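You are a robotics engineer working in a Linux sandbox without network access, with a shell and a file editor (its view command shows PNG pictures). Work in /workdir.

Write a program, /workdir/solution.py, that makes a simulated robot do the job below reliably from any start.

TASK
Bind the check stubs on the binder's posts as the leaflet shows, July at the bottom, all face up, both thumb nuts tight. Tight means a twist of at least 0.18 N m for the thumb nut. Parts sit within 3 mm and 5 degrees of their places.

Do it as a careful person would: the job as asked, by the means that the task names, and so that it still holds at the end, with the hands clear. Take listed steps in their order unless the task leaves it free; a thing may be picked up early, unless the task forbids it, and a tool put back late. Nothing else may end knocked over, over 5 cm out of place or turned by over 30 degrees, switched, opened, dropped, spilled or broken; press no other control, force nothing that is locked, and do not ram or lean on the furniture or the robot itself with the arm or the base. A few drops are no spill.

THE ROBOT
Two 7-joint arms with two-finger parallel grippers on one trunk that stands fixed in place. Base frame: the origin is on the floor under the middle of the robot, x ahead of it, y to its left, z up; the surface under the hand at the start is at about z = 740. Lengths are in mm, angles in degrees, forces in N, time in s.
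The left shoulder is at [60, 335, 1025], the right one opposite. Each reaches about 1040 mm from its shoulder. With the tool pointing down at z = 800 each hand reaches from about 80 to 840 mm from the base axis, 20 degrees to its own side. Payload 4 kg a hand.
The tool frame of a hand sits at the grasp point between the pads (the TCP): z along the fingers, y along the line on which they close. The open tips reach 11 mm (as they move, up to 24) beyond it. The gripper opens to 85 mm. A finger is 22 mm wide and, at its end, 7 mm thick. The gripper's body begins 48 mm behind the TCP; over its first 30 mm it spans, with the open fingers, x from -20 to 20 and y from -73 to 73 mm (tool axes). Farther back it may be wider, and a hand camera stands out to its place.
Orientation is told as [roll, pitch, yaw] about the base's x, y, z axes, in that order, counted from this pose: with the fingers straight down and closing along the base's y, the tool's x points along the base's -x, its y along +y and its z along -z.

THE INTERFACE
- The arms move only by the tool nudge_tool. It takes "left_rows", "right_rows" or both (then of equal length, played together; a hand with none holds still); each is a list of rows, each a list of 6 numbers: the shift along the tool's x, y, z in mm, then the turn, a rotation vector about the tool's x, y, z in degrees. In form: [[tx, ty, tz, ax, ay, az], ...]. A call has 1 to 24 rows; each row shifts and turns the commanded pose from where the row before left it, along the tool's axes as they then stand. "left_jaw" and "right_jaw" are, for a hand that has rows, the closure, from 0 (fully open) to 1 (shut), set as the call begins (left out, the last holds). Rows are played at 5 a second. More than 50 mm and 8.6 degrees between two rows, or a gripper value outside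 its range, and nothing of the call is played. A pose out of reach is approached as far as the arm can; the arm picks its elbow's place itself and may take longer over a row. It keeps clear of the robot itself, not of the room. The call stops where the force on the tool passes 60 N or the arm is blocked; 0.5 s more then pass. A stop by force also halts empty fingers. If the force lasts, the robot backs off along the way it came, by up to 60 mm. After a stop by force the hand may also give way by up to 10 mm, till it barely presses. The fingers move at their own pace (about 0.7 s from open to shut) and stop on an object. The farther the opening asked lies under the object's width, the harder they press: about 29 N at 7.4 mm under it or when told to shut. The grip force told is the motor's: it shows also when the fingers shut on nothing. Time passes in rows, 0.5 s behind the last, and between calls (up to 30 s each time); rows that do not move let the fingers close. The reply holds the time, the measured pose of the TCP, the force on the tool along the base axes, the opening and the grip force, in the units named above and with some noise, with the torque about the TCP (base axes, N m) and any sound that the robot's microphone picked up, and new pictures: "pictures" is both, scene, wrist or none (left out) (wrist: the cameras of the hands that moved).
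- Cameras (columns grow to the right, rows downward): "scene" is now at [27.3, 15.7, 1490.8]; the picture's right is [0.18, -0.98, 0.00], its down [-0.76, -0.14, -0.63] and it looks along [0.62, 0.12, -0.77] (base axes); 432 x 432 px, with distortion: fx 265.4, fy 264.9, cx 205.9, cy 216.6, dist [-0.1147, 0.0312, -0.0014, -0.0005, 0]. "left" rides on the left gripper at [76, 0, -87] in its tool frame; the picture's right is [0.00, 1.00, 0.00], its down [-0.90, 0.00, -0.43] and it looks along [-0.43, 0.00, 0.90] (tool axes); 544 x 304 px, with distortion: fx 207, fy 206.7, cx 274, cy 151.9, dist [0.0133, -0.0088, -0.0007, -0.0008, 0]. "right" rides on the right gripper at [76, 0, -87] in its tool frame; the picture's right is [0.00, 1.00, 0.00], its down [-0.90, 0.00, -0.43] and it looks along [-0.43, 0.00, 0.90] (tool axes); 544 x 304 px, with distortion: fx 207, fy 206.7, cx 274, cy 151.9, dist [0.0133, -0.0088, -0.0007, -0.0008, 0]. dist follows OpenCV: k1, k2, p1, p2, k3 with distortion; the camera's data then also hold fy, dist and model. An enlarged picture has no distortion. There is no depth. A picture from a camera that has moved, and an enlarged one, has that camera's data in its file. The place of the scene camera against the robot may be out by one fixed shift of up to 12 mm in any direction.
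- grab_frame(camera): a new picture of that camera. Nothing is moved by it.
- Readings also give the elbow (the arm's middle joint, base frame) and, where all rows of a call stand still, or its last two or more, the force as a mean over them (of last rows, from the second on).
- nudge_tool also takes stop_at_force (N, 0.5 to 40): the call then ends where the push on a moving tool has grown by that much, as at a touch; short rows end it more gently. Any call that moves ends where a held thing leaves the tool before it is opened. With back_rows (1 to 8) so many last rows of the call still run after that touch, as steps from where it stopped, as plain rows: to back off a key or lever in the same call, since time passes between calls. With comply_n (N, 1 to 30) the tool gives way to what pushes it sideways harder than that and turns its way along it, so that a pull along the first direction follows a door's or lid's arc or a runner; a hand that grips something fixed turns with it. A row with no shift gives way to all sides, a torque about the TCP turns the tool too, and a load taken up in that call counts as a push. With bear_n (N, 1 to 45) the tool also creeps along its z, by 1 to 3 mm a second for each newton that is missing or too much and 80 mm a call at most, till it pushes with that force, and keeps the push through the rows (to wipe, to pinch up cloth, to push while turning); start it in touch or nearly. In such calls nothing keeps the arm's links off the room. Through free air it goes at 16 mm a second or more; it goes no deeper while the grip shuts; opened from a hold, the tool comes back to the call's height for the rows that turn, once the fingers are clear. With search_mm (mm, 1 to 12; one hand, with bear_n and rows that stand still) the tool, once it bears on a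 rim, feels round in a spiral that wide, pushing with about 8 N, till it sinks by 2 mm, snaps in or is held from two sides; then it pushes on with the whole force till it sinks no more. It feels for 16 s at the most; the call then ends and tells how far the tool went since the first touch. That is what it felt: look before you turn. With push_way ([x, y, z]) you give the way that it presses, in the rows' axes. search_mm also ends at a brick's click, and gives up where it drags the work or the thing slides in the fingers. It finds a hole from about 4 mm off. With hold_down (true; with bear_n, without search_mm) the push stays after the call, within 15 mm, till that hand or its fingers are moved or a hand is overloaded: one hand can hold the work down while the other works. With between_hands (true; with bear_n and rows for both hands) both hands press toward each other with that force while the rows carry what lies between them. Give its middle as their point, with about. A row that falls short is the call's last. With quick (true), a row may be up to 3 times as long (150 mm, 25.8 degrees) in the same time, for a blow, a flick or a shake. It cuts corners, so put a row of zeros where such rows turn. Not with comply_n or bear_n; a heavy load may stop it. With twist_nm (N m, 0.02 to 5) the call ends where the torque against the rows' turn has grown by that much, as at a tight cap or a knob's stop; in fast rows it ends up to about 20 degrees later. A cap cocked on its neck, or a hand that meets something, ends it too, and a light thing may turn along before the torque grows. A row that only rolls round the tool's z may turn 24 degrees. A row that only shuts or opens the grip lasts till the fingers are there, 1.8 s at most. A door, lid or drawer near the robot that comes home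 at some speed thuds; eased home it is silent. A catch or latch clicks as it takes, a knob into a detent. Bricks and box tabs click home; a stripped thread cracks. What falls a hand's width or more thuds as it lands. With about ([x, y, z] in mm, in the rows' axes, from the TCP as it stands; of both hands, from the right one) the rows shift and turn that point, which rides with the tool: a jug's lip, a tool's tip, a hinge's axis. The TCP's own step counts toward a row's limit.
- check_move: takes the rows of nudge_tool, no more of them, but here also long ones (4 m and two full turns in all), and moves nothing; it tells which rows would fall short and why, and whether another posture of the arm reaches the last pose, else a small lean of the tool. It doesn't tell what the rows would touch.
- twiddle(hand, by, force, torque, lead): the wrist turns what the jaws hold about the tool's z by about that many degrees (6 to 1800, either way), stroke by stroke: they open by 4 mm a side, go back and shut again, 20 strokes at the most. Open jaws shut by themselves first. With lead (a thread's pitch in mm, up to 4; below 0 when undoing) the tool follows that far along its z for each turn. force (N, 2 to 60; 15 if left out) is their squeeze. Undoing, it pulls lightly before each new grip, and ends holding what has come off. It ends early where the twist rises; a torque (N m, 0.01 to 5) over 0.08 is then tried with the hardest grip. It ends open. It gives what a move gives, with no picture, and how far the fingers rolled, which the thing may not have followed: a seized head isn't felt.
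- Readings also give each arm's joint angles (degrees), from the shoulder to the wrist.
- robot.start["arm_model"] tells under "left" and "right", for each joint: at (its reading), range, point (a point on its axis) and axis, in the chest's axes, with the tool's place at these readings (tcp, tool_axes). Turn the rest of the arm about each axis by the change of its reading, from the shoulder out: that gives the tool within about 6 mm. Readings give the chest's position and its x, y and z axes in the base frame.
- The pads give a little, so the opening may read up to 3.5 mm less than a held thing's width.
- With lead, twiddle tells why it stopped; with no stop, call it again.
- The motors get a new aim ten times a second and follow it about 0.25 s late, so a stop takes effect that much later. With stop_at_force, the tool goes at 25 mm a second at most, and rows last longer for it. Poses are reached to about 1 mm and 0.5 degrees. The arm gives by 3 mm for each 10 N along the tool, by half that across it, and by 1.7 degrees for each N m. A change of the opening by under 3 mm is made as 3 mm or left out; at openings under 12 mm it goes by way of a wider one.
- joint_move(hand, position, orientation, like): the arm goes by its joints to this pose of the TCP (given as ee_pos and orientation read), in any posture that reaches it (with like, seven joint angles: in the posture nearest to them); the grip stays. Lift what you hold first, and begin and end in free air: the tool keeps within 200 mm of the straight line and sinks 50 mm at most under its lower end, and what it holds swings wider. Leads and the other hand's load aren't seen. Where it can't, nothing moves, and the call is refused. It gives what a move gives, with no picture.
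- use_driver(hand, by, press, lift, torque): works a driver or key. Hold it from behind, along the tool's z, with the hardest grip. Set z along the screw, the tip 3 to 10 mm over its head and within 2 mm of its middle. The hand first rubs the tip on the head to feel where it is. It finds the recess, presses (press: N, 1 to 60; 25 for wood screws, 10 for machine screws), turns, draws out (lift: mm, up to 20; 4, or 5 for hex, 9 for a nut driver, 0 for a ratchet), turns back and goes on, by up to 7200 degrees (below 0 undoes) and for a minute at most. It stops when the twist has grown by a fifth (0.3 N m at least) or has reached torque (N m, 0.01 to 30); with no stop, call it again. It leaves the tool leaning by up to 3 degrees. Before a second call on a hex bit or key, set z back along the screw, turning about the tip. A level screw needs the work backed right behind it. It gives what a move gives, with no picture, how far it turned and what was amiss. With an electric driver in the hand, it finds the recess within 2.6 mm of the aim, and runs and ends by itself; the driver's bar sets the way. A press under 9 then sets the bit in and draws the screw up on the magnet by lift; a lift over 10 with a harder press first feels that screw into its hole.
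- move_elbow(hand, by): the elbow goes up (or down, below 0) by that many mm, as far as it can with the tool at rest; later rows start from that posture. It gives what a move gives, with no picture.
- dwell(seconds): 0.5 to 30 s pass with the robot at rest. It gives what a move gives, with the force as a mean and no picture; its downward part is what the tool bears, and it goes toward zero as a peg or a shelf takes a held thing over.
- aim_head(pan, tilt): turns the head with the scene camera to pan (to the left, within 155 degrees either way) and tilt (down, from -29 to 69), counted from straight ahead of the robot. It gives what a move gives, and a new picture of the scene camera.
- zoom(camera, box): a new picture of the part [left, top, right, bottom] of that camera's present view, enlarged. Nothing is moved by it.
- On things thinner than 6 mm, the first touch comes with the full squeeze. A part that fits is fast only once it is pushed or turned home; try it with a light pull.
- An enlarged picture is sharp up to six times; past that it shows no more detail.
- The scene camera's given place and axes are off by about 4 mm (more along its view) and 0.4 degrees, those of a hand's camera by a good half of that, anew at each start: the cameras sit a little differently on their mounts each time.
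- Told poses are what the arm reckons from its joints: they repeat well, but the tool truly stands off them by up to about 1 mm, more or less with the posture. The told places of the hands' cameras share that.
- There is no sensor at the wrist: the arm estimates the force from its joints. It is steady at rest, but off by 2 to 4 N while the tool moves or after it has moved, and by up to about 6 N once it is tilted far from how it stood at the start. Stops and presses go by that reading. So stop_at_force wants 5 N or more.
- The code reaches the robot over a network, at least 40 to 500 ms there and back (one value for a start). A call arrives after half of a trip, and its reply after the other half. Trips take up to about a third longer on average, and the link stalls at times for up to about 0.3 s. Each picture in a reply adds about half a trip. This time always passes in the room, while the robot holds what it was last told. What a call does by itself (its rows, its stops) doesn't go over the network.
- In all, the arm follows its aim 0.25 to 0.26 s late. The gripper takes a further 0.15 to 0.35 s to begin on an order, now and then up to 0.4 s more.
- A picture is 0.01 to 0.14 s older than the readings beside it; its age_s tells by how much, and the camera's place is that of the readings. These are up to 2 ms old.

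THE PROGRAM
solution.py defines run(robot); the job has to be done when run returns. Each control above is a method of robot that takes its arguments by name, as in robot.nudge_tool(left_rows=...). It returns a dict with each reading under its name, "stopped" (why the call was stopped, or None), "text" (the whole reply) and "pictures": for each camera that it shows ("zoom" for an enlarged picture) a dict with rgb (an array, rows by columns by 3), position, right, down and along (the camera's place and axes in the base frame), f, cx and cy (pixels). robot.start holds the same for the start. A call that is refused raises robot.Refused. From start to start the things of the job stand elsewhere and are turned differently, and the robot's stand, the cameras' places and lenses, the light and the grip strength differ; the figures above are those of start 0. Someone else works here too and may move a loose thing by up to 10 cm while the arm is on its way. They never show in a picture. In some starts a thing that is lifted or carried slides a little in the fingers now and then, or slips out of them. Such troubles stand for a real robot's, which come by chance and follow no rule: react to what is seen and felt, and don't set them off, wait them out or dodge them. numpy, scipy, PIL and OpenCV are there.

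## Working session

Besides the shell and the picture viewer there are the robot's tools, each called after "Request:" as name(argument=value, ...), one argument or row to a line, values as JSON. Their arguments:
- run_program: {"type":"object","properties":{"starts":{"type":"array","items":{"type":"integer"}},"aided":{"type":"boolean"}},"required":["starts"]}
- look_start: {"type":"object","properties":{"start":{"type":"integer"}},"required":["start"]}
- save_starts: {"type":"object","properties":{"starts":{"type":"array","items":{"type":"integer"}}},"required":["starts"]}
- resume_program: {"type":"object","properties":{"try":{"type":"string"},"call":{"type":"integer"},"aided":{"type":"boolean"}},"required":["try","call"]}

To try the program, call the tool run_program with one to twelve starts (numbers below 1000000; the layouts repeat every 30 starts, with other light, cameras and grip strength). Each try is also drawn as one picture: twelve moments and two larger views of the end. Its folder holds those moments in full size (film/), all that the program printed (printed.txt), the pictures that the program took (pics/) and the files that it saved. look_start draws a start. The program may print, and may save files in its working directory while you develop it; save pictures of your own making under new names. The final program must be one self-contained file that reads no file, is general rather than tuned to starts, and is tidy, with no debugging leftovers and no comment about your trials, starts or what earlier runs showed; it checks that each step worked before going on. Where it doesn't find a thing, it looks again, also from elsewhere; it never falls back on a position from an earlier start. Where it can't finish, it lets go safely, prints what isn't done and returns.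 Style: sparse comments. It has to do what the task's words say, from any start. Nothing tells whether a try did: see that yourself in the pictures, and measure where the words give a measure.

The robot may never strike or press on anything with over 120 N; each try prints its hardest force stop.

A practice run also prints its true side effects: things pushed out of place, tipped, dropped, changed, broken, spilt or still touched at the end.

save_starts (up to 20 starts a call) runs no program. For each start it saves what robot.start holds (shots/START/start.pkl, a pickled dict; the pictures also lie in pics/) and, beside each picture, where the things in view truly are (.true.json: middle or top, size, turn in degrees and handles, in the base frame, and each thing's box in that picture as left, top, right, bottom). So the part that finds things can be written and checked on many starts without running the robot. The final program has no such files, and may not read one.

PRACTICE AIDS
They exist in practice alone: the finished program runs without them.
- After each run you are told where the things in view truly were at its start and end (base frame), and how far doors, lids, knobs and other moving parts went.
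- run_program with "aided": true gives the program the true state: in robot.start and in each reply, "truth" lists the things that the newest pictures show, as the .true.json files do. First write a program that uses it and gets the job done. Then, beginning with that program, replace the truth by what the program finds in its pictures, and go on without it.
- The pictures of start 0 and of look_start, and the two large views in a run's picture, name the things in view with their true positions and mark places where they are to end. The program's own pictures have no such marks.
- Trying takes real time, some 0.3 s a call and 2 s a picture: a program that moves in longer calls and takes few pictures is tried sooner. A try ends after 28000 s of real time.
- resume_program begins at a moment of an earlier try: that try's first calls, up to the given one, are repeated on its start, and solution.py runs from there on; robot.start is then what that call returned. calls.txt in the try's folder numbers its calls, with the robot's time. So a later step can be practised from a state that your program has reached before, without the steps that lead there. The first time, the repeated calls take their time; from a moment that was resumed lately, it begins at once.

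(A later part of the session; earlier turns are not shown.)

View /workdir/pics/a.png

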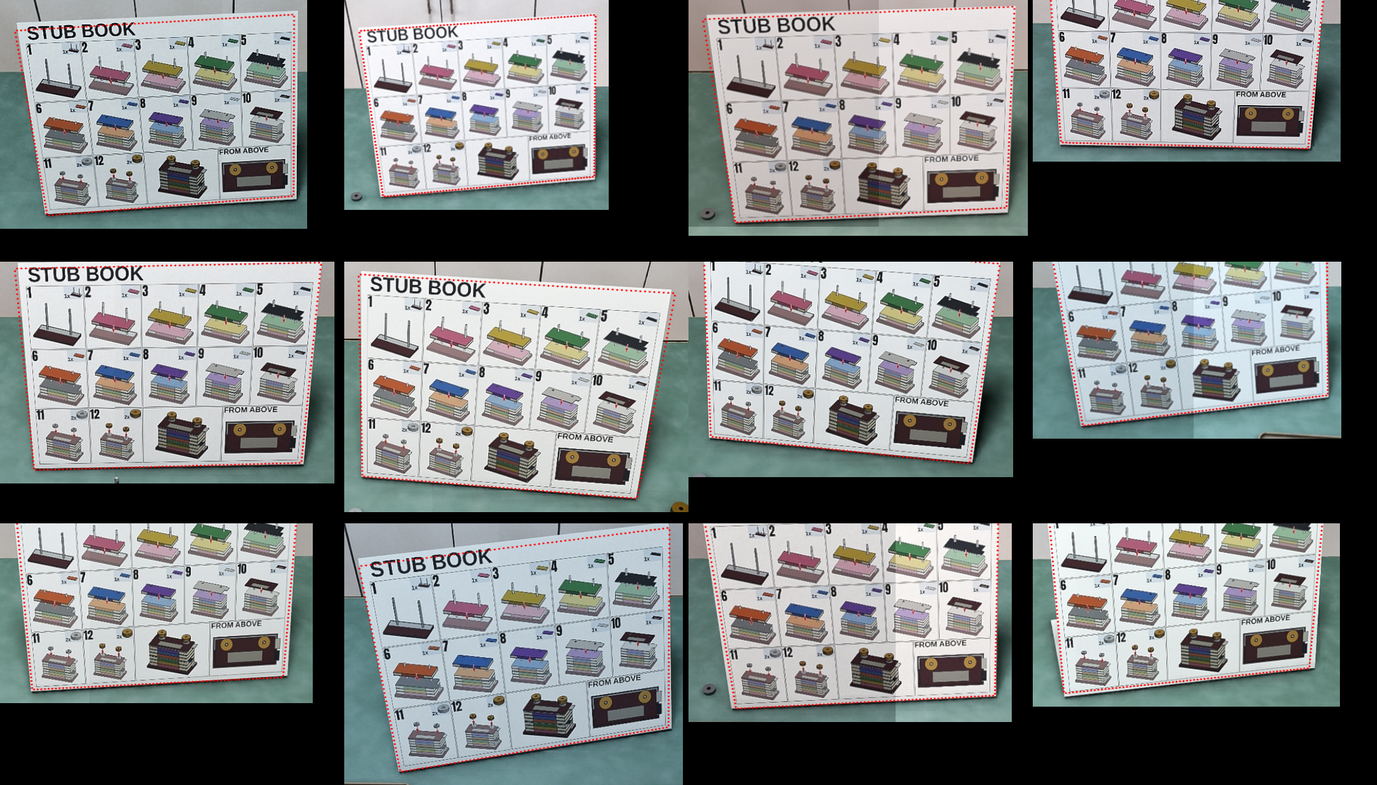

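```bash
cd /workdir && cat build.py && wc -l src/*.py && cat src/10_geom.py src/20_view.py
```

```text
import glob
open('/workdir/core.py','w').write(''.join(open(f).read() for f in sorted(glob.glob('/workdir/src/*.py'))).rstrip('\n')+'\n')
   65 src/10_geom.py
  253 src/20_view.py
   71 src/30_things.py
   77 src/35_survey.py
  113 src/40_hand.py
  579 total
"""Binds check stubs, dividers, cover, washers and thumb nuts on a two-post binder."""
import cv2
import numpy as np
from scipy import ndimage
from scipy.optimize import least_squares, linear_sum_assignment
from scipy.spatial.transform import Rotation

TABLE = 740.0
POST_TOP = TABLE + 100.0
BASE_TOP = TABLE + 7.5
POST_X = 40.0
HOLE_Y = 16.0
MAROON = (143, 90, 98)
DOWN = np.diag([-1.0, 1.0, -1.0, 1.0])


# ---------------------------------------------------------------- poses (4 x 4, mm and degrees)

def shift(x=0.0, y=0.0, z=0.0):
    pose = np.eye(4)
    pose[:3, 3] = x, y, z
    return pose


def turn(x=0.0, y=0.0, z=0.0):
    pose = np.eye(4)
    pose[:3, :3] = Rotation.from_rotvec([x, y, z], degrees=True).as_matrix()
    return pose


def twist(step):
    return shift(*step[:3]) @ turn(*step[3:])


def untwist(pose):
    return np.r_[pose[:3, 3], Rotation.from_matrix(pose[:3, :3]).as_rotvec(degrees=True)]


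def level(x, y, z, yaw=0.0):
    return shift(x, y, z) @ turn(z=yaw)


def apply(pose, points):
    return np.asarray(points, float) @ pose[:3, :3].T + pose[:3, 3]


def yaw_of(pose):
    return np.degrees(np.arctan2(-pose[0, 1], pose[1, 1]))


def tilt_of(pose):
    return np.degrees(np.arccos(min(1.0, abs(pose[2, 2]))))


def apart(a, b):
    return np.linalg.norm(a[:2, 3] - b[:2, 3])


def wrap(angle):
    return (angle + 180.0) % 360.0 - 180.0


inv = np.linalg.inv


# ---------------------------------------------------------------- pictures

def camera_pose(picture):
    pose = shift(*picture["position"])
    axes = np.column_stack([picture["right"], picture["down"], picture["along"]])
    pose[:3, :3] = Rotation.from_matrix(axes).as_matrix()
    return pose


class View:
    """A picture with its camera; fix corrects the camera's told pose."""

    def __init__(self, picture, fix=np.eye(4)):
        self.picture = picture
        self.told = camera_pose(picture)
        self.pose = self.told @ fix
        self.eye = self.pose[:3, 3]
        self.rgb = np.asarray(picture["rgb"], np.float32)
        self.size = np.array(self.rgb.shape[1::-1])
        self.focal = np.array([picture["f"], picture.get("fy", picture["f"])])
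        self.centre = np.array([picture["cx"], picture["cy"]])
        self.dist = picture.get("dist", np.zeros(5))

    def project(self, points, pose=None):
        local = apply(inv(self.pose if pose is None else pose), points)
        flat = np.clip(local[..., :2] / np.maximum(local[..., 2:], 1.0), -2.0, 2.0)
        x, y = flat[..., 0], flat[..., 1]
        k1, k2, p1, p2, _ = self.dist
        r2 = x * x + y * y
        gain = 1 + k1 * r2 + k2 * r2 * r2
        bent = np.stack([x * gain + 2 * p1 * x * y + p2 * (r2 + 2 * x * x),
                         y * gain + 2 * p2 * x * y + p1 * (r2 + 2 * y * y)], -1)
        return bent * self.focal + self.centre

    def matrix(self):
        (fx, fy), (cx, cy) = self.focal, self.centre
        return np.array([[fx, 0, cx], [0, fy, cy], [0, 0, 1]]) @ self.told[:3, :3].T

    def inside(self, pixels):
        return np.all((pixels >= 1) & (pixels <= self.size - 2), -1)

    def sample(self, pixels):
        maps = pixels.astype(np.float32)
        return cv2.remap(self.rgb, maps[..., 0], maps[..., 1], cv2.INTER_CUBIC,
                         borderMode=cv2.BORDER_REPLICATE)

    def patch(self, frame, half, res):
        """The plane z = 0 of frame seen from straight above, and where it lies in the picture."""
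        nx, ny = np.ceil(np.broadcast_to(half, 2) / res).astype(int)
        x, y = np.meshgrid(np.arange(-nx, nx + 1) * res, np.arange(-ny, ny + 1) * res)
        pixels = self.project(apply(frame, np.stack([x, y, 0 * x], -1)))
        return self.sample(pixels), self.inside(pixels)

    def cast(self, frame, points):
        """Where points given in frame appear on its plane z = 0."""
        eye = apply(inv(frame), self.eye)
        return (eye + (points - eye) * eye[2] / (eye[2] - points[..., 2:]))[..., :2]

    def grain(self, point):
        """Millimetres per pixel at a point."""
        return np.linalg.norm(point - self.eye) / self.focal[0]


# An outline is an array of short segments: (n, 2 ends, xyz).

def line(a, b, step=1.0):
    count = max(2, int(np.linalg.norm(np.subtract(a, b)) / step))
    points = np.linspace(a, b, count + 1)
    return np.stack([points[:-1], points[1:]], 1)


def circle(radius, centre=(0, 0, 0), count=48, start=0.0, end=360.0):
    angle = np.radians(np.linspace(start, end, count + 1))
    points = radius * np.stack([np.cos(angle), np.sin(angle), 0 * angle], -1) + centre
    return np.stack([points[:-1], points[1:]], 1)


def polygon(corners, step=2.0):
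    corners = [(x, y, 0.0) for x, y in corners]
    return np.concatenate([line(a, b, step) for a, b in zip(corners, corners[1:] + corners[:1])])


def rectangle(half_x, half_y, step=2.0):
    return polygon([(-half_x, -half_y), (half_x, -half_y), (half_x, half_y), (-half_x, half_y)], step)


def tone(rgb):
    return np.log(np.maximum(rgb, 0) + 30.0)


def edge_field(image, seen, blur=1.0, floor=0.03):
    """Edge directions as doubled angles, with a strength that saturates."""
    smooth = cv2.GaussianBlur(tone(image), (0, 0), blur)
    gx, gy = np.gradient(smooth, axis=1), np.gradient(smooth, axis=0)
    xx, yy, xy = (gx * gx).sum(2), (gy * gy).sum(2), (gx * gy).sum(2)
    strength = np.sqrt(xx + yy) + 1e-6
    gain = seen / (strength * (strength + floor))
    return np.dstack([(xx - yy) * gain, 2 * xy * gain]).astype(np.float32)


def stencil(segments, res, half):
    middle, along = segments.mean(1) / res + half, segments[:, 1] - segments[:, 0]
    angle = 2 * np.arctan2(along[:, 0], -along[:, 1])
    value = np.stack([np.cos(angle), np.sin(angle)], -1) / len(segments)
    kernel = np.zeros((2 * half + 2, 2 * half + 2, 2), np.float32)
    base, part = np.floor(middle).astype(int), middle % 1
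    for dx, dy in ((0, 0), (0, 1), (1, 0), (1, 1)):
        weight = np.abs(1 - dx - part[:, 0]) * np.abs(1 - dy - part[:, 1])
        np.add.at(kernel, (base[:, 1] + dy, base[:, 0] + dx), value * weight[:, None])
    return kernel[:-1, :-1]


def match_map(view, frame, outline, reach, res, turns=(0.0,), floor=0.03):
    """How well the outline fits at each turn and shift within the plane of frame."""
    shapes = [view.cast(frame, apply(turn(z=angle), outline)) for angle in turns]
    half = int(max(np.abs(shape).max() for shape in shapes) / res) + 2
    steps = np.ceil(np.broadcast_to(reach, 2) / res)
    image, seen = view.patch(frame, (steps + half - 0.5) * res, res)
    field = edge_field(image, seen, floor=floor)
    return np.stack([cv2.matchTemplate(field, stencil(shape, res, half), cv2.TM_CCORR)
                     for shape in shapes])


def peak_shift(index, shape, res):
    return shift(*((np.array(index[::-1]) - (np.array(shape[::-1]) - 1) / 2) * res))


def search(view, frame, outline, reach, res, turns=(0.0,), floor=0.03):
    scores = match_map(view, frame, outline, reach, res, turns, floor)
    k, *index = np.unravel_index(scores.argmax(), scores.shape)
    return frame @ peak_shift(index, scores.shape[1:], res) @ turn(z=turns[k]), scores.max()


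def candidates(view, frame, outline, reach, res, turns, spacing, count):
    """The best separate matches of a flat outline, as (pose, score)."""
    scores = match_map(view, frame, outline, reach, res, turns)
    best, angle = scores.max(0), scores.argmax(0)
    tops = np.argwhere(best == ndimage.maximum_filter(best, 2 * int(spacing / res) + 1))
    tops = tops[np.argsort(-best[tuple(tops.T)])[:count]]
    return [(frame @ peak_shift(top, best.shape, res) @ turn(z=turns[angle[tuple(top)]]), best[tuple(top)])
            for top in tops]


def colour_at(view, pose, points):
    pixels = view.project(apply(pose, points))
    return np.median(view.sample(pixels[None])[0], 0)


def colour_gap(a, b):
    ratio = np.log(np.add(a, 10.0) / np.add(b, 10.0))
    return np.linalg.norm(ratio - ratio.mean()) + 0.25 * abs(ratio.mean())


def edge_hits(view, pose, outline, span):
    """For each segment: its middle, its normal in the picture and the best edge near it."""
    middle = outline.mean(1)
    world = apply(pose, middle)
    ends = view.project(apply(pose, outline))
    along = ends[:, 1] - ends[:, 0]
    normal = along[:, ::-1] * [1, -1] / np.linalg.norm(along, axis=1, keepdims=True)
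    grain = np.linalg.norm(world - view.eye, axis=1) / view.focal[0]
    pixel = view.project(world)
    reach = max(span / grain.mean(), 1.5)
    steps = np.arange(-int(2 * reach) - 4, int(2 * reach) + 5) * 0.5
    profile = sum(tone(view.sample((pixel + k * along)[:, None] + steps[:, None] * normal[:, None]))
                  for k in (-0.4, -0.2, 0.0, 0.2, 0.4)) / 5
    slope = np.linalg.norm(ndimage.gaussian_filter1d(profile, 1.6, axis=1, order=1), axis=2) * 2
    crest = np.zeros_like(slope, bool)
    crest[:, 2:-2] = (slope[:, 2:-2] >= slope[:, 1:-3]) & (slope[:, 2:-2] > slope[:, 3:-1])
    merit = crest * slope / (slope + 0.04) * np.exp(-0.5 * (steps / reach) ** 2)
    best = np.clip(merit.argmax(1), 1, len(steps) - 2)
    a, b, c = (slope[np.arange(len(best)), best + k] for k in (-1, 0, 1))
    offset = steps[best] + 0.25 * np.clip((a - c) / np.minimum(a - 2 * b + c, -1e-9), -1, 1)
    weight = view.inside(pixel) * (merit.max(1) > 0) * b * b / (b * b + 0.02 ** 2)
    return middle, normal, pixel + offset[:, None] * normal, weight, grain


def edge_errors(view, pose, hits, camera=None):
    middle, normal, target, _, grain = hits
    return ((view.project(apply(pose, middle), camera) - target) * normal).sum(1) * grain


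SLIDE = (5, 5, 0, 0, 0, 0)
FLAT = (5, 5, 0, 0, 0, 5)


def fit(sights, pose, slack, spans):
    """Fits a pose to the edges in (view, outline) pairs; slack is its leeway per axis.

    Returns the pose and the share of the outlines that lies on edges."""
    slack = np.array(slack, float)
    free = np.flatnonzero(slack)
    step = np.zeros(6)
    for span in spans:
        hits = [edge_hits(view, pose @ twist(step), outline, span) for view, outline in sights]
        weight = np.concatenate([hit[3] for hit in hits])
        scale = np.maximum(span / 3, 0.5 * np.concatenate([hit[4] for hit in hits]))

        def errors(trial):
            return np.concatenate([edge_errors(view, pose @ twist(trial), hit)
                                   for (view, _), hit in zip(sights, hits)]) / scale

        slopes = np.column_stack([errors(step + 0.01 * np.eye(6)[k]) for k in free])
        error = errors(step)
        slopes = (slopes - error[:, None]) / 0.01
        change = np.zeros(len(free))
        for _ in range(6):
            trust = weight / (1 + (error + slopes @ change) ** 2) ** 2
            normal = slopes.T @ (trust[:, None] * slopes) + np.diag(slack[free] ** -2)
            change = -np.linalg.solve(normal, slopes.T @ (trust * error) + step[free] / slack[free] ** 2)
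        step[free] += change
    return pose @ twist(step), float(np.mean(weight * (np.abs(errors(step)) < 2)))


def enlarge(robot, camera, pixels, size):
    """A picture of a camera, enlarged to the given pixels."""
    low, high = pixels.min(0), pixels.max(0)
    half = size / 2 * np.clip(((high - low) / size).max(), 1 / 6, 1.0)
    middle = np.clip((low + high) / 2, half, size - half)
    box = np.round(np.r_[middle - half, middle + half]).astype(int)
    return robot.zoom(camera=camera, box=box.tolist())["pictures"]["zoom"]


def exposure(whole, piece):
    """The gain that gives an enlarged picture the colours of the whole one."""
    pixels = np.mgrid[8:piece.size[0]:16, 8:piece.size[1]:16].T
    rays = np.dstack([pixels, np.ones(pixels.shape[:2])]) @ inv(piece.matrix()).T
    there = whole.sample(whole.project(piece.eye + 1000 * rays, whole.told))
    return np.median((there + 5) / (piece.sample(pixels) + 5), (0, 1))


def panorama(robot, camera, whole, points, focal):
    """One picture of a region at the given focal length, joined from enlarged ones."""
    power = focal / whole.focal[0]
    tile = whole.size / power
    pixels = np.clip(whole.project(points), 0, whole.size)
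    low = np.minimum(pixels.min(0), whole.size - tile)
    high = np.maximum(pixels.max(0), low + tile)
    size = ((high - low) * power).astype(int)
    cx, cy = (whole.centre - low) * power
    joined = dict(whole.picture, rgb=np.zeros((size[1], size[0], 3), np.uint8), dist=np.zeros(5),
                  f=focal, fy=focal, cx=cx, cy=cy)
    counts = np.ceil((high - low) / (0.93 * tile) - 0.08).astype(int)
    for y in np.linspace(low[1], high[1] - tile[1], counts[1]):
        for x in np.linspace(low[0], high[0] - tile[0], counts[0]):
            piece = View(enlarge(robot, camera, np.array([[x, y], [x, y] + tile]), whole.size))
            warp = View(joined).matrix() @ inv(piece.matrix())
            cover = cv2.warpPerspective(np.ones(piece.size[::-1], np.float32), warp, size) > 0.999
            rgb = cv2.warpPerspective(piece.rgb, warp, size)[cover]
            joined["rgb"][cover] = np.clip(rgb * exposure(whole, piece), 0, 255)
    return joined
```

```bash
cd /workdir && cat src/30_things.py src/35_survey.py src/40_hand.py
```

```text
# ---------------------------------------------------------------- the things

def grid(half_x, half_y, step):
    x, y = np.meshgrid(np.arange(-half_x, half_x + 0.1, step), np.arange(-half_y, half_y + 0.1, step))
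    return np.column_stack([x.ravel(), y.ravel(), 0 * x.ravel()])


def corners(pose, half, margin=0.0):
    x, y = np.add(half, margin)
    return apply(pose, [(-x, -y, 0), (x, -y, 0), (x, y, 0), (-x, y, 0)])


class Sheet:
    """A flat part. Its frame is the middle of its face, with the holes toward +y."""

    def __init__(self, name, colour, thick, half=(62.5, 27.0), tab=0):
        self.name, self.colour, self.thick, self.half = name, colour, thick, half
        self.width = 2 * half[1]
        self.holes = np.concatenate([circle(3.75, (x, HOLE_Y, 0), 32) for x in (-POST_X, POST_X)])
        border = rectangle(*half)
        x, y, _ = border.mean(1).T
        self.border = border[(x < half[0] - 0.1) | (y * tab <= 0)]
        self.outline = np.concatenate([self.border, self.holes])
        self.flanks = np.concatenate([border[np.abs(y) > half[1] - 0.1], self.holes])
        self.face = grid(56, 22, 4)
        self.pose = None


class Ring:
    """A washer or a nut. Its frame is the middle of its upper face."""

    def __init__(self, name, colour, thick, radius):
        self.name, self.colour, self.thick, self.half = name, colour, thick, (radius, radius)
        self.width = 2 * radius
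        self.holes = circle(3.3, count=32)
        self.border = circle(radius, count=48)
        self.outline = np.concatenate([self.border, self.holes])
        self.face = circle(0.65 * radius)[:, 0]
        self.pose = None


def make_sheets():
    return [Sheet("July stubs", (238, 182, 217), 11),
            Sheet("August stubs", (240, 233, 140), 11),
            Sheet("September stubs", (142, 213, 167), 11),
            Sheet("third quarter divider", (90, 97, 110), 2, tab=-1),
            Sheet("October stubs", (242, 187, 122), 11),
            Sheet("November stubs", (122, 188, 243), 11),
            Sheet("December stubs", (199, 167, 243), 11),
            Sheet("fourth quarter divider", (245, 249, 250), 2, tab=1),
            Sheet("cover", MAROON, 4, (63.5, 28.0))]


def post_outline(view, tip):
    """The flat tip of a post, its chamfer and the flanks of its thread, in the tip's frame."""
    eye = apply(inv(tip), view.eye)
    slant = np.hypot(eye[0], eye[1]) / eye[2]
    arc = np.degrees(np.arcsin(min(1.0, 0.5 / max(slant, 0.01))))
    count = int(arc / 8) + 1
    pieces = [circle(2.0, count=40), circle(3.0, (0, 0, -2), count, 90, 90 + arc),
              circle(3.0, (0, 0, -2), count, 270 - arc, 270)]
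    pieces += [line((0, side, -2), (0, side, -12), 0.3 / np.clip(slant, 0.05, 0.8)) for side in (-3, 3)]
    return apply(turn(z=np.degrees(np.arctan2(eye[1], eye[0]))), np.concatenate(pieces))


def find_tip(view, tip, reach):
    res = max(0.12, 0.8 * view.grain(tip[:3, 3]))
    tip, _ = search(view, tip, post_outline(view, tip), reach, res)
    return fit([(view, post_outline(view, tip))], tip, SLIDE, (0.4, 0.25, 0.2))


# ---------------------------------------------------------------- finding things on the table

AREA = level(590, 0, TABLE)
AREA_HALF = (380, 620)
LEAFLET = np.array([(-210, 0, 0), (210, 0, 0), (210, 134, 265), (-210, 134, 265)], float)
BASE = np.concatenate([rectangle(68.5, 33), line((-67, 6, 0), (67, 6, 0), 2)])


def find_leaflet(view):
    """The middle of the leaning board's foot, with +y toward its back."""
    outline = np.concatenate([line(a, b, 25) for a, b in zip(LEAFLET, np.roll(LEAFLET, -1, 0))])
    small = cv2.resize(view.rgb, None, fx=0.25, fy=0.25, interpolation=cv2.INTER_AREA)
    field = edge_field(small, 1.0, floor=0.1)
    places = grid(230, 330, 7) + (750, 0, TABLE)
    best = (-1.0, None)
    for yaw in range(-120, -59, 2):
        ends = view.project(apply(turn(z=yaw), outline) + places[:, None, None])
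        along = ends[:, :, 1] - ends[:, :, 0]
        angle = 2 * np.arctan2(along[..., 0], -along[..., 1])
        at = (ends.mean(2) / 4 - 0.375).astype(np.float32)
        value = cv2.remap(field, at[..., 0], at[..., 1], cv2.INTER_LINEAR)
        score = (value[..., 0] * np.cos(angle) + value[..., 1] * np.sin(angle)).mean(1)
        best = max(best, (score.max(), level(*places[score.argmax()], yaw)), key=lambda pair: pair[0])
    return best[1], best[0]


def behind_leaflet(view, leaflet, pose):
    board = view.project(apply(leaflet, LEAFLET)).astype(np.float32)
    return cv2.pointPolygonTest(board, view.project(pose[:3, 3]).tolist(), False) > 0


def find_binder(view, leaflet):
    """The empty binder, as the point midway between its posts' tips."""
    posts = [line((x + dx, HOLE_Y + dy, 5), (x + dx, HOLE_Y + dy, POST_TOP - BASE_TOP), 8)
             for x in (-POST_X, POST_X) for dx, dy in ((2.5, 0), (-2.5, 0), (0, 2.5), (0, -2.5))]
    outline = np.concatenate([BASE] + posts)
    front, strip = grid(60, 12, 4) - (0, 15, 0), grid(60, 8, 4) + (0, 19, 0)
    best = (-1.0, None)
    for pose, _ in candidates(view, shift(z=BASE_TOP - TABLE) @ AREA, rectangle(68.5, 33), AREA_HALF, 2.5,
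                              np.arange(0, 180, 4), 30, 30):
        for flip in (0, 180):
            guess = pose @ turn(z=flip)
            if colour_gap(colour_at(view, guess, front), MAROON) > 0.3 or behind_leaflet(view, leaflet, guess):
                continue
            guess, score = search(view, guess, outline, 10, 1.25, np.arange(-6, 7, 1.5))
            score += 0.5 * min(colour_gap(colour_at(view, guess, strip), MAROON), 0.4) - 0.2
            best = max(best, (score, guess @ shift(0, HOLE_Y, POST_TOP - BASE_TOP)), key=lambda pair: pair[0])
    return best[1], best[0]


def find_sheets(view, sheets, is_free):
    """Gives each sheet the rectangle that suits its colour, or None."""
    found = []
    for pose, score in candidates(view, shift(z=18) @ AREA, sheets[0].border, AREA_HALF, 2.5,
                                  np.arange(0, 180, 4), 20, 60):
        if score > 0.25 and is_free(pose):
            found.append((pose, score, colour_at(view, pose, sheets[0].face)))
    cost = np.ones((len(sheets), len(found) + len(sheets)))
    for i, sheet in enumerate(sheets):
        for j, (_, score, colour) in enumerate(found):
            cost[i, j] = 2.5 * colour_gap(colour, sheet.colour) + 1.5 * max(0.0, 0.7 - score)
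    return [found[j] if j < len(found) else None for j in linear_sum_assignment(cost)[1]]


def is_brass(colour):
    return colour[2] < 0.5 * colour[0] and colour[1] < colour[0]


def find_rings(view, ring, is_free):
    """Places that may hold such a ring, the likeliest first."""
    found = []
    for pose, score in candidates(view, shift(z=ring.thick + 2) @ AREA, ring.outline, AREA_HALF, 1.0, (0,), 8, 80):
        if score > 0.2 and is_free(pose) and is_brass(colour_at(view, pose, ring.face)) == is_brass(ring.colour):
            found.append((pose, score))
    return found


# ---------------------------------------------------------------- the hands

STILL = [0.0] * 6
FULL = 85.0
PARK_JOINTS = [-55, 9, -46, 93, 7, 80, 97]


def tip_reach(opening):
    """How far the fingertips stand beyond the TCP."""
    return np.sqrt(57.15 ** 2 - (opening / 2 - 5.1) ** 2) - 32.5


class Hand:
    def __init__(self, robot, readings, name):
        self.robot, self.readings, self.name = robot, readings, name
        self.side = 1 if name == "left" else -1
        self.shoulder = np.array([60.0, 335.0 * self.side])
        self.lens = View(robot.start["pictures"][name])
        self.mount = inv(self.pose) @ self.lens.told
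        self.fix = np.eye(4)
        self.aim = self.pose

    def read(self, key):
        return self.readings[f"{self.name}_{key}"]

    @property
    def pose(self):
        pose = shift(*self.read("ee_pos"))
        pose[:3, :3] = Rotation.from_euler("xyz", self.read("orientation"), degrees=True).as_matrix()
        return pose @ DOWN

    def call(self, control, **arguments):
        reply = getattr(self.robot, control)(**arguments)
        self.readings.update(reply)
        return reply

    def play(self, rows, opening=None, **options):
        """Plays rows; returns why they were stopped, if they were."""
        if opening is not None:
            options[f"{self.name}_jaw"] = float(np.clip(1 - opening / FULL, 0, 1))
        for first in range(0, len(rows), 24):
            batch = [[float(v) for v in row] for row in rows[first:first + 24]]
            stopped = self.call("nudge_tool", **{f"{self.name}_rows": batch}, **options)["stopped"]
            for row in batch:
                self.aim = self.aim @ twist(row)
            if stopped:
                self.aim = self.pose
                return stopped
        return None

    def azimuth(self, pose):
        dx, dy = pose[:2, 3] - self.shoulder
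        return np.degrees(np.arctan2(dy, dx)) * self.side

    def winding(self, pose):
        """The tool's yaw against the arm's plane; the wrist allows about 5 to 325."""
        return (self.side * yaw_of(pose) - self.azimuth(pose) + 15) % 360 - 15

    def path(self, start, goal, speed):
        spin = wrap(yaw_of(goal) - yaw_of(start))
        if abs(spin) > 40:
            wound = self.winding(goal) + self.azimuth(goal) - self.winding(start) - self.azimuth(start)
            spin = self.side * wound
        spun = turn(z=spin) @ start
        lean = untwist(inv(spun) @ goal)[3:]
        way = goal[:3, 3] - start[:3, 3]
        count = int(max(np.linalg.norm(way) / (speed / 5), (abs(spin) + np.linalg.norm(lean)) / 8)) + 1
        poses = []
        for share in np.arange(1, count + 1) / count:
            pose = turn(z=spin * share) @ start @ turn(*(lean * share))
            pose[:3, 3] = start[:3, 3] + way * share
            poses.append(pose)
        return poses

    def rows(self, goals, speed):
        poses = [self.aim]
        for goal in goals:
            poses += self.path(poses[-1], goal, speed)
        return [untwist(inv(a) @ b) for a, b in zip(poses, poses[1:])]

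    def move(self, *goals, speed=200.0, opening=None, **options):
        stopped = self.play(self.rows(goals, speed) + [STILL] * 2, opening, **options)
        miss = untwist(inv(self.aim) @ self.pose)
        self.aim = self.aim @ twist(miss * (1.0 if np.linalg.norm(miss[:3]) > 1.0 else 0.5))
        return stopped

    def settle(self, goal, tolerance=0.35, **options):
        """Moves until the tool reads within tolerance of the goal, sideways."""
        for _ in range(5):
            stopped = self.move(goal, speed=50, **options)
            if stopped or (apart(self.pose, goal) < tolerance and abs(wrap(yaw_of(self.pose) - yaw_of(goal))) < 0.35):
                return stopped
        return None

    def raised(self, height):
        return shift(z=max(0.0, height - self.aim[2, 3])) @ self.aim

    def set_jaws(self, opening):
        self.play([STILL] * 5, opening)

    def home(self):
        self.call("joint_move", hand=self.name, position=[380, 440 * self.side, 1080],
                  orientation=[0, 0, 90 * self.side], like=PARK_JOINTS)
        self.aim = level(380, 440 * self.side, 1080, 90 * self.side) @ DOWN

    def look(self, points=None):
        """A picture, enlarged to the given points of the room."""
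        if points is None:
            return View(self.robot.grab_frame(camera=self.name)["pictures"][self.name], self.fix)
        pixels = self.lens.project(points, self.pose @ self.mount @ self.fix)
        return View(enlarge(self.robot, self.name, pixels, self.lens.size), self.fix)
```

```bash
cd /workdir && cat exp1.py exp2.py
```

```text
import sys; sys.path.insert(0,'/workdir')
from core import *
import pickle
from PIL import Image
from viz import over
N=[0]
def keep(v,name,items=()):
    N[0]+=1
    pickle.dump((v.picture,inv(v.told)@v.pose,[p for p,o in items]),open(f'v{N[0]:03d}_{name}.pkl','wb'))
    Image.fromarray(over(v,items,1,name)).save(f'v{N[0]:03d}_{name}.png')
def pr(h,t):
    print(f"t={h.readings['t']} {t}:",h.read('ee_pos'),h.read('orientation'),'F',h.read('force'),'M',h.read('moment'),'o',h.read('opening'),h.read('gripper_force'),'J7',h.read('joint angles')[6],h.readings['stopped'] or '')
def u(p): return np.round(untwist(p),2).tolist()
def tips(h,B,reach):
    out=[]
    for x in (-40,40):
        tip=B@shift(x)
        v=h.look(np.r_[corners(tip,(reach+3,)*2),corners(tip@shift(z=-12),(reach+3,)*2)])
        t,q=find_tip(v,tip,reach); keep(v,'tip',[(t,post_outline(v,t))])
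        out.append((v,x,t,q))
    a,b=out[0][2][:3,3],out[1][2][:3,3]
    print('   tips q',[round(o[3],2) for o in out],'span',round(np.linalg.norm(a-b),2),np.round((a+b)/2,2),round(np.degrees(np.arctan2(*(b-a)[1::-1])),2))
    return level(*(a+b)/2,np.degrees(np.arctan2(*(b-a)[1::-1]))),out
def calib(h,B):
    obs=[]
    for w,z in ((70,865),(160,900),(250,865),(160,865)):
        yaw=h.side*(w+h.azimuth(B))
        h.move(level(*B[:2,3],z+10,yaw)@DOWN@shift(-25))
        B,o=tips(h,B,8); obs+=[(v,x,v.project(t[:3,3])) for v,x,t,q in o]
    def res(x):
        P=level(x[6],x[7],840,x[8])
        return np.concatenate([(v.project(apply(P,[sg,0,0]),v.told@twist(x[:6]))-uv)*v.grain(P[:3,3])/0.1 for v,sg,uv in obs]+[x[:3]/2,x[3:6]/.25])
    r=least_squares(res,[0]*6+[*B[:2,3],yaw_of(B)],loss='soft_l1'); print('calib',np.round(r.x,2).tolist(),'max',np.abs(r.fun[:-6]).max()*.1)
    h.fix=twist(r.x[:6]); print('  true mount',np.round((h.mount@h.fix)[:3,3],2))
    return level(r.x[6],r.x[7],840,r.x[8])
def park(h): h.move(h.raised(900),level(400,400*h.side,960,90*h.side)@DOWN)
def sheets():
    return [Sheet('july',11),Sheet('august',11),Sheet('september',11),Sheet('third',2,tab=-1),Sheet('october',11),Sheet('november',11),Sheet('december',11),Sheet('fourth',2,tab=1),Sheet('binder cover',4,(63.5,28))]
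def run(robot):
    rd=dict(robot.start); H={n:Hand(robot,rd,n) for n in ('left','right')}
    T=robot.start['truth']
    def tr(n): return [t for t in T if t['name'].startswith(n)]
    for h in H.values(): h.home()
    b=tr('binder back')[0]; B=level(*b['centre'][:2],840,b['yaw'])@shift(0,16)
    for h in H.values():
        B=calib(h,B)
        if h.side>0:
            for o in (85,54,21):
                h.move(level(*(B[:2,3]+[-140,0]),900,90)@DOWN,level(*(B[:2,3]+[-140,0]),775,90)@DOWN,opening=o)
                h.move(shift(z=-30)@h.pose,speed=8,stop_at_force=6); pr(h,f'touch {o} model {740+tip_reach(o):.1f}')
                h.move(shift(z=20)@h.pose)
            h.set_jaws(85)
        park(h)
    top=746
    for s in sheets():
        t=tr(s.name)[0]; P=level(*t['centre'][:2],752+s.thick,t['yaw'])@shift(-6 if s.thick==2 else 0)
        h=H['left' if t['centre'][1]>B[1,3] else 'right']
        flip=min((0,180),key=lambda f:abs(h.winding(B@turn(z=f)@DOWN)-165))
        G=turn(z=flip)@DOWN@shift(z=-(tip_reach(s.width)-(8 if s.thick>5 else s.thick+1.5)))
        h.move(h.raised(900),shift(z=120)@P@G,shift(z=45)@P@G,opening=72)
        v=h.look(corners(P,s.half,8)); P,sc=search(v,P,s.outline,8,0.6,np.arange(-4,5,1.)); P,q=fit([(v,s.outline)],P,(5,5,2,1,1,5),(1.5,.8,.5,.4)); keep(v,s.name,[(P,s.outline)])
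        print(s.name,'flip',flip,u(P),round(float(sc),2),round(q,2))
        P=level(*P[:2,3],752+s.thick,yaw_of(P))
        h.move(P@G,speed=25,stop_at_force=8); pr(h,'down')
        h.set_jaws(s.width-(6 if s.thick>5 else 3)); pr(h,'shut')
        hold=inv(h.pose)@P
        I=shift(z=s.thick+4)@B@shift(0,-16)@inv(hold)
        V=shift(z=30)@I@shift(-35); V=shift(*(B[:3,1]*-45))@V
        h.move(h.raised(V[2,3]),V); pr(h,'view')
        B,_=tips(h,B,6)
        goal=B@shift(0,-16,s.thick)
        h.move(shift(z=12)@goal@inv(hold),speed=100)
        P=h.pose@hold; v=h.look(corners(P,s.half,4)); P,q=fit([(v,s.outline)],P,(3,3,3,2,2,2),(3,1.5,.8,.5,.3,.3)); keep(v,s.name+'_held',[(P,s.outline)])
        print('   held change',u(inv(h.pose@hold)@P),round(q,2)); hold=inv(h.pose)@P
        h.move(shift(z=3)@goal@inv(hold),speed=50); print('   err',u(inv(goal)@h.pose@hold))
        h.move(shift(z=-8)@goal@inv(hold),speed=10,stop_at_force=8); pr(h,'enter')
        if not rd['stopped']:
            h.move(shift(z=top-840+(1 if s.thick>5 else 3))@goal@inv(hold),speed=25,stop_at_force=12); pr(h,'low')
        h.set_jaws(s.width+12); top+=s.thick
        h.move(h.raised(900)); park(h)
        pickle.dump((B,{n:(h.mount,h.fix) for n,h in H.items()}),open('state.pkl','wb'))
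from exp1 import *
def res(h): return u(inv(h.aim)@h.pose)
def pr(h,t):
    print(f"t={h.readings['t']} {t}:",h.read('ee_pos'),'res',res(h),'F',h.read('force'),'o',h.read('opening'),h.read('gripper_force'),(h.readings['stopped'] or '')[:70])
def place(h,s,B,hold,seat,top):
    I=shift(z=s.thick+4)@B@seat@inv(hold)
    V=shift(z=30)@I@shift(-35); V=shift(*(B[:3,1]*-45))@V
    if h.move(h.raised(V[2,3]),V): pr(h,'lost'); return False,B
    pr(h,'view')
    B,_=tips(h,B,6)
    goal=B@seat@shift(z=s.thick)
    h.move(shift(z=12)@goal@inv(hold),speed=100); pr(h,'hover')
    ring=isinstance(s,Ring); o=s.outline if ring else s.flanks
    P=h.pose@hold; v=h.look(corners(P,s.half,4)); P,q=fit([(v,o)],P,(3,3,3,2 if ring else 0,2,0 if ring else 2),(3,1.5,.8,.5,.3,.3)); keep(v,s.name+'_held',[(P,o)])
    print('   held change',u(inv(h.pose@hold)@P),round(q,2)); hold=inv(h.pose)@level(*P[:3,3],yaw_of(P))
    h.move(shift(z=3)@goal@inv(hold),speed=50); pr(h,'near')
    h.move(shift(z=-6)@goal@inv(hold),speed=10,stop_at_force=8); pr(h,'enter')
    if s.name=='nut': return True,B
    if not h.readings['stopped']:
        h.move(shift(z=top-840+(1 if s.thick>5 else 3))@goal@inv(hold),speed=25,stop_at_force=12); pr(h,'low')
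    h.set_jaws(s.width+12)
    h.move(h.raised(900))
    return True,B
def run(robot):
    rd=dict(robot.start); H={n:Hand(robot,rd,n) for n in ('left','right')}
    T=robot.start['truth']
    def tr(n): return [t for t in T if t['name'].startswith(n)]
    for h in H.values(): h.home(); pr(h,'home')
    b=tr('binder back')[0]; B=level(*b['centre'][:2],840,b['yaw'])@shift(0,16)
    for h in H.values():
        B=calib(h,B); park(h)
    top=747.5
    for s in sheets():
      for attempt in range(3):
        t=tr(s.name)[0]; P=level(*t['centre'][:2],752+s.thick,t['yaw'])@shift(-6 if s.thick==2 else 0)
        h=H['left' if t['centre'][1]>B[1,3] else 'right']
        flip=min((0,180),key=lambda f:abs(h.winding(B@turn(z=f)@DOWN)-165))
        G=turn(z=flip)@DOWN@shift(z=-(tip_reach(s.width)-(8 if s.thick>5 else s.thick+2.5)))
        h.move(h.raised(900),shift(z=120)@P@G,shift(z=45)@P@G,opening=72)
        v=h.look(corners(P,s.half,8)); P,sc=search(v,P,s.outline,8,0.6,np.arange(-4,5,1.)); P,q=fit([(v,s.outline)],P,(5,5,2,1,1,5),(1.5,.8,.5,.4)); keep(v,s.name,[(P,s.outline)])
        print(s.name,'flip',flip,u(P),round(float(sc),2),round(q,2))
        P=level(*P[:2,3],752+s.thick,yaw_of(P))
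        h.move(P@G,speed=25,stop_at_force=8)
        h.set_jaws(s.width-(8 if s.thick>5 else 4)); pr(h,'shut')
        ok,B=place(h,s,B,inv(h.pose)@P,shift(0,-16),top)
        if ok: break
        T=robot.grab_frame(camera='scene')['truth']+T; print('  lost at',tr(s.name)[0])
      top+=s.thick; park(h)
    for k,(s,n,hn,x) in enumerate(((Ring('washer',10.5,6,3.35),'post washer','left',-40),(Ring('washer',10.5,6,3.35),'post washer','left',40),(Ring('nut',13,14,3.3),'thumb nut','right',-40))):
        t=tr(n)[k%2]; h=H[hn]; P=level(*t['centre'][:2],t['foot_top_z'][1],0)
        G=DOWN@shift(z=-(tip_reach(s.width)-(s.thick-1.5)))
        h.move(h.raised(900),shift(z=120)@P@G,shift(z=30)@P@G,opening=s.width+14)
        v=h.look(corners(P,s.half,8)); P,sc=search(v,P,s.outline,8,0.3); P,q=fit([(v,s.outline)],P,(5,5,2,0,0,0),(1.5,.8,.5,.4)); keep(v,s.name,[(P,s.outline)])
        print(s.name,u(P),round(float(sc),2),round(q,2))
        P=level(*P[:2,3],t['foot_top_z'][1],0)
        h.move(P@G,speed=25,stop_at_force=8); pr(h,'down')
        h.set_jaws(s.width-8); pr(h,'shut')
        ok,B=place(h,s,B,inv(h.pose)@P,shift(x)@turn(z=h.side*(h.azimuth(B)+165)-yaw_of(B)),top)
        if k<2: park(h)
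    pickle.dump((B,{n:(h.mount,h.fix,h.aim) for n,h in H.items()}),open('state.pkl','wb'))
```

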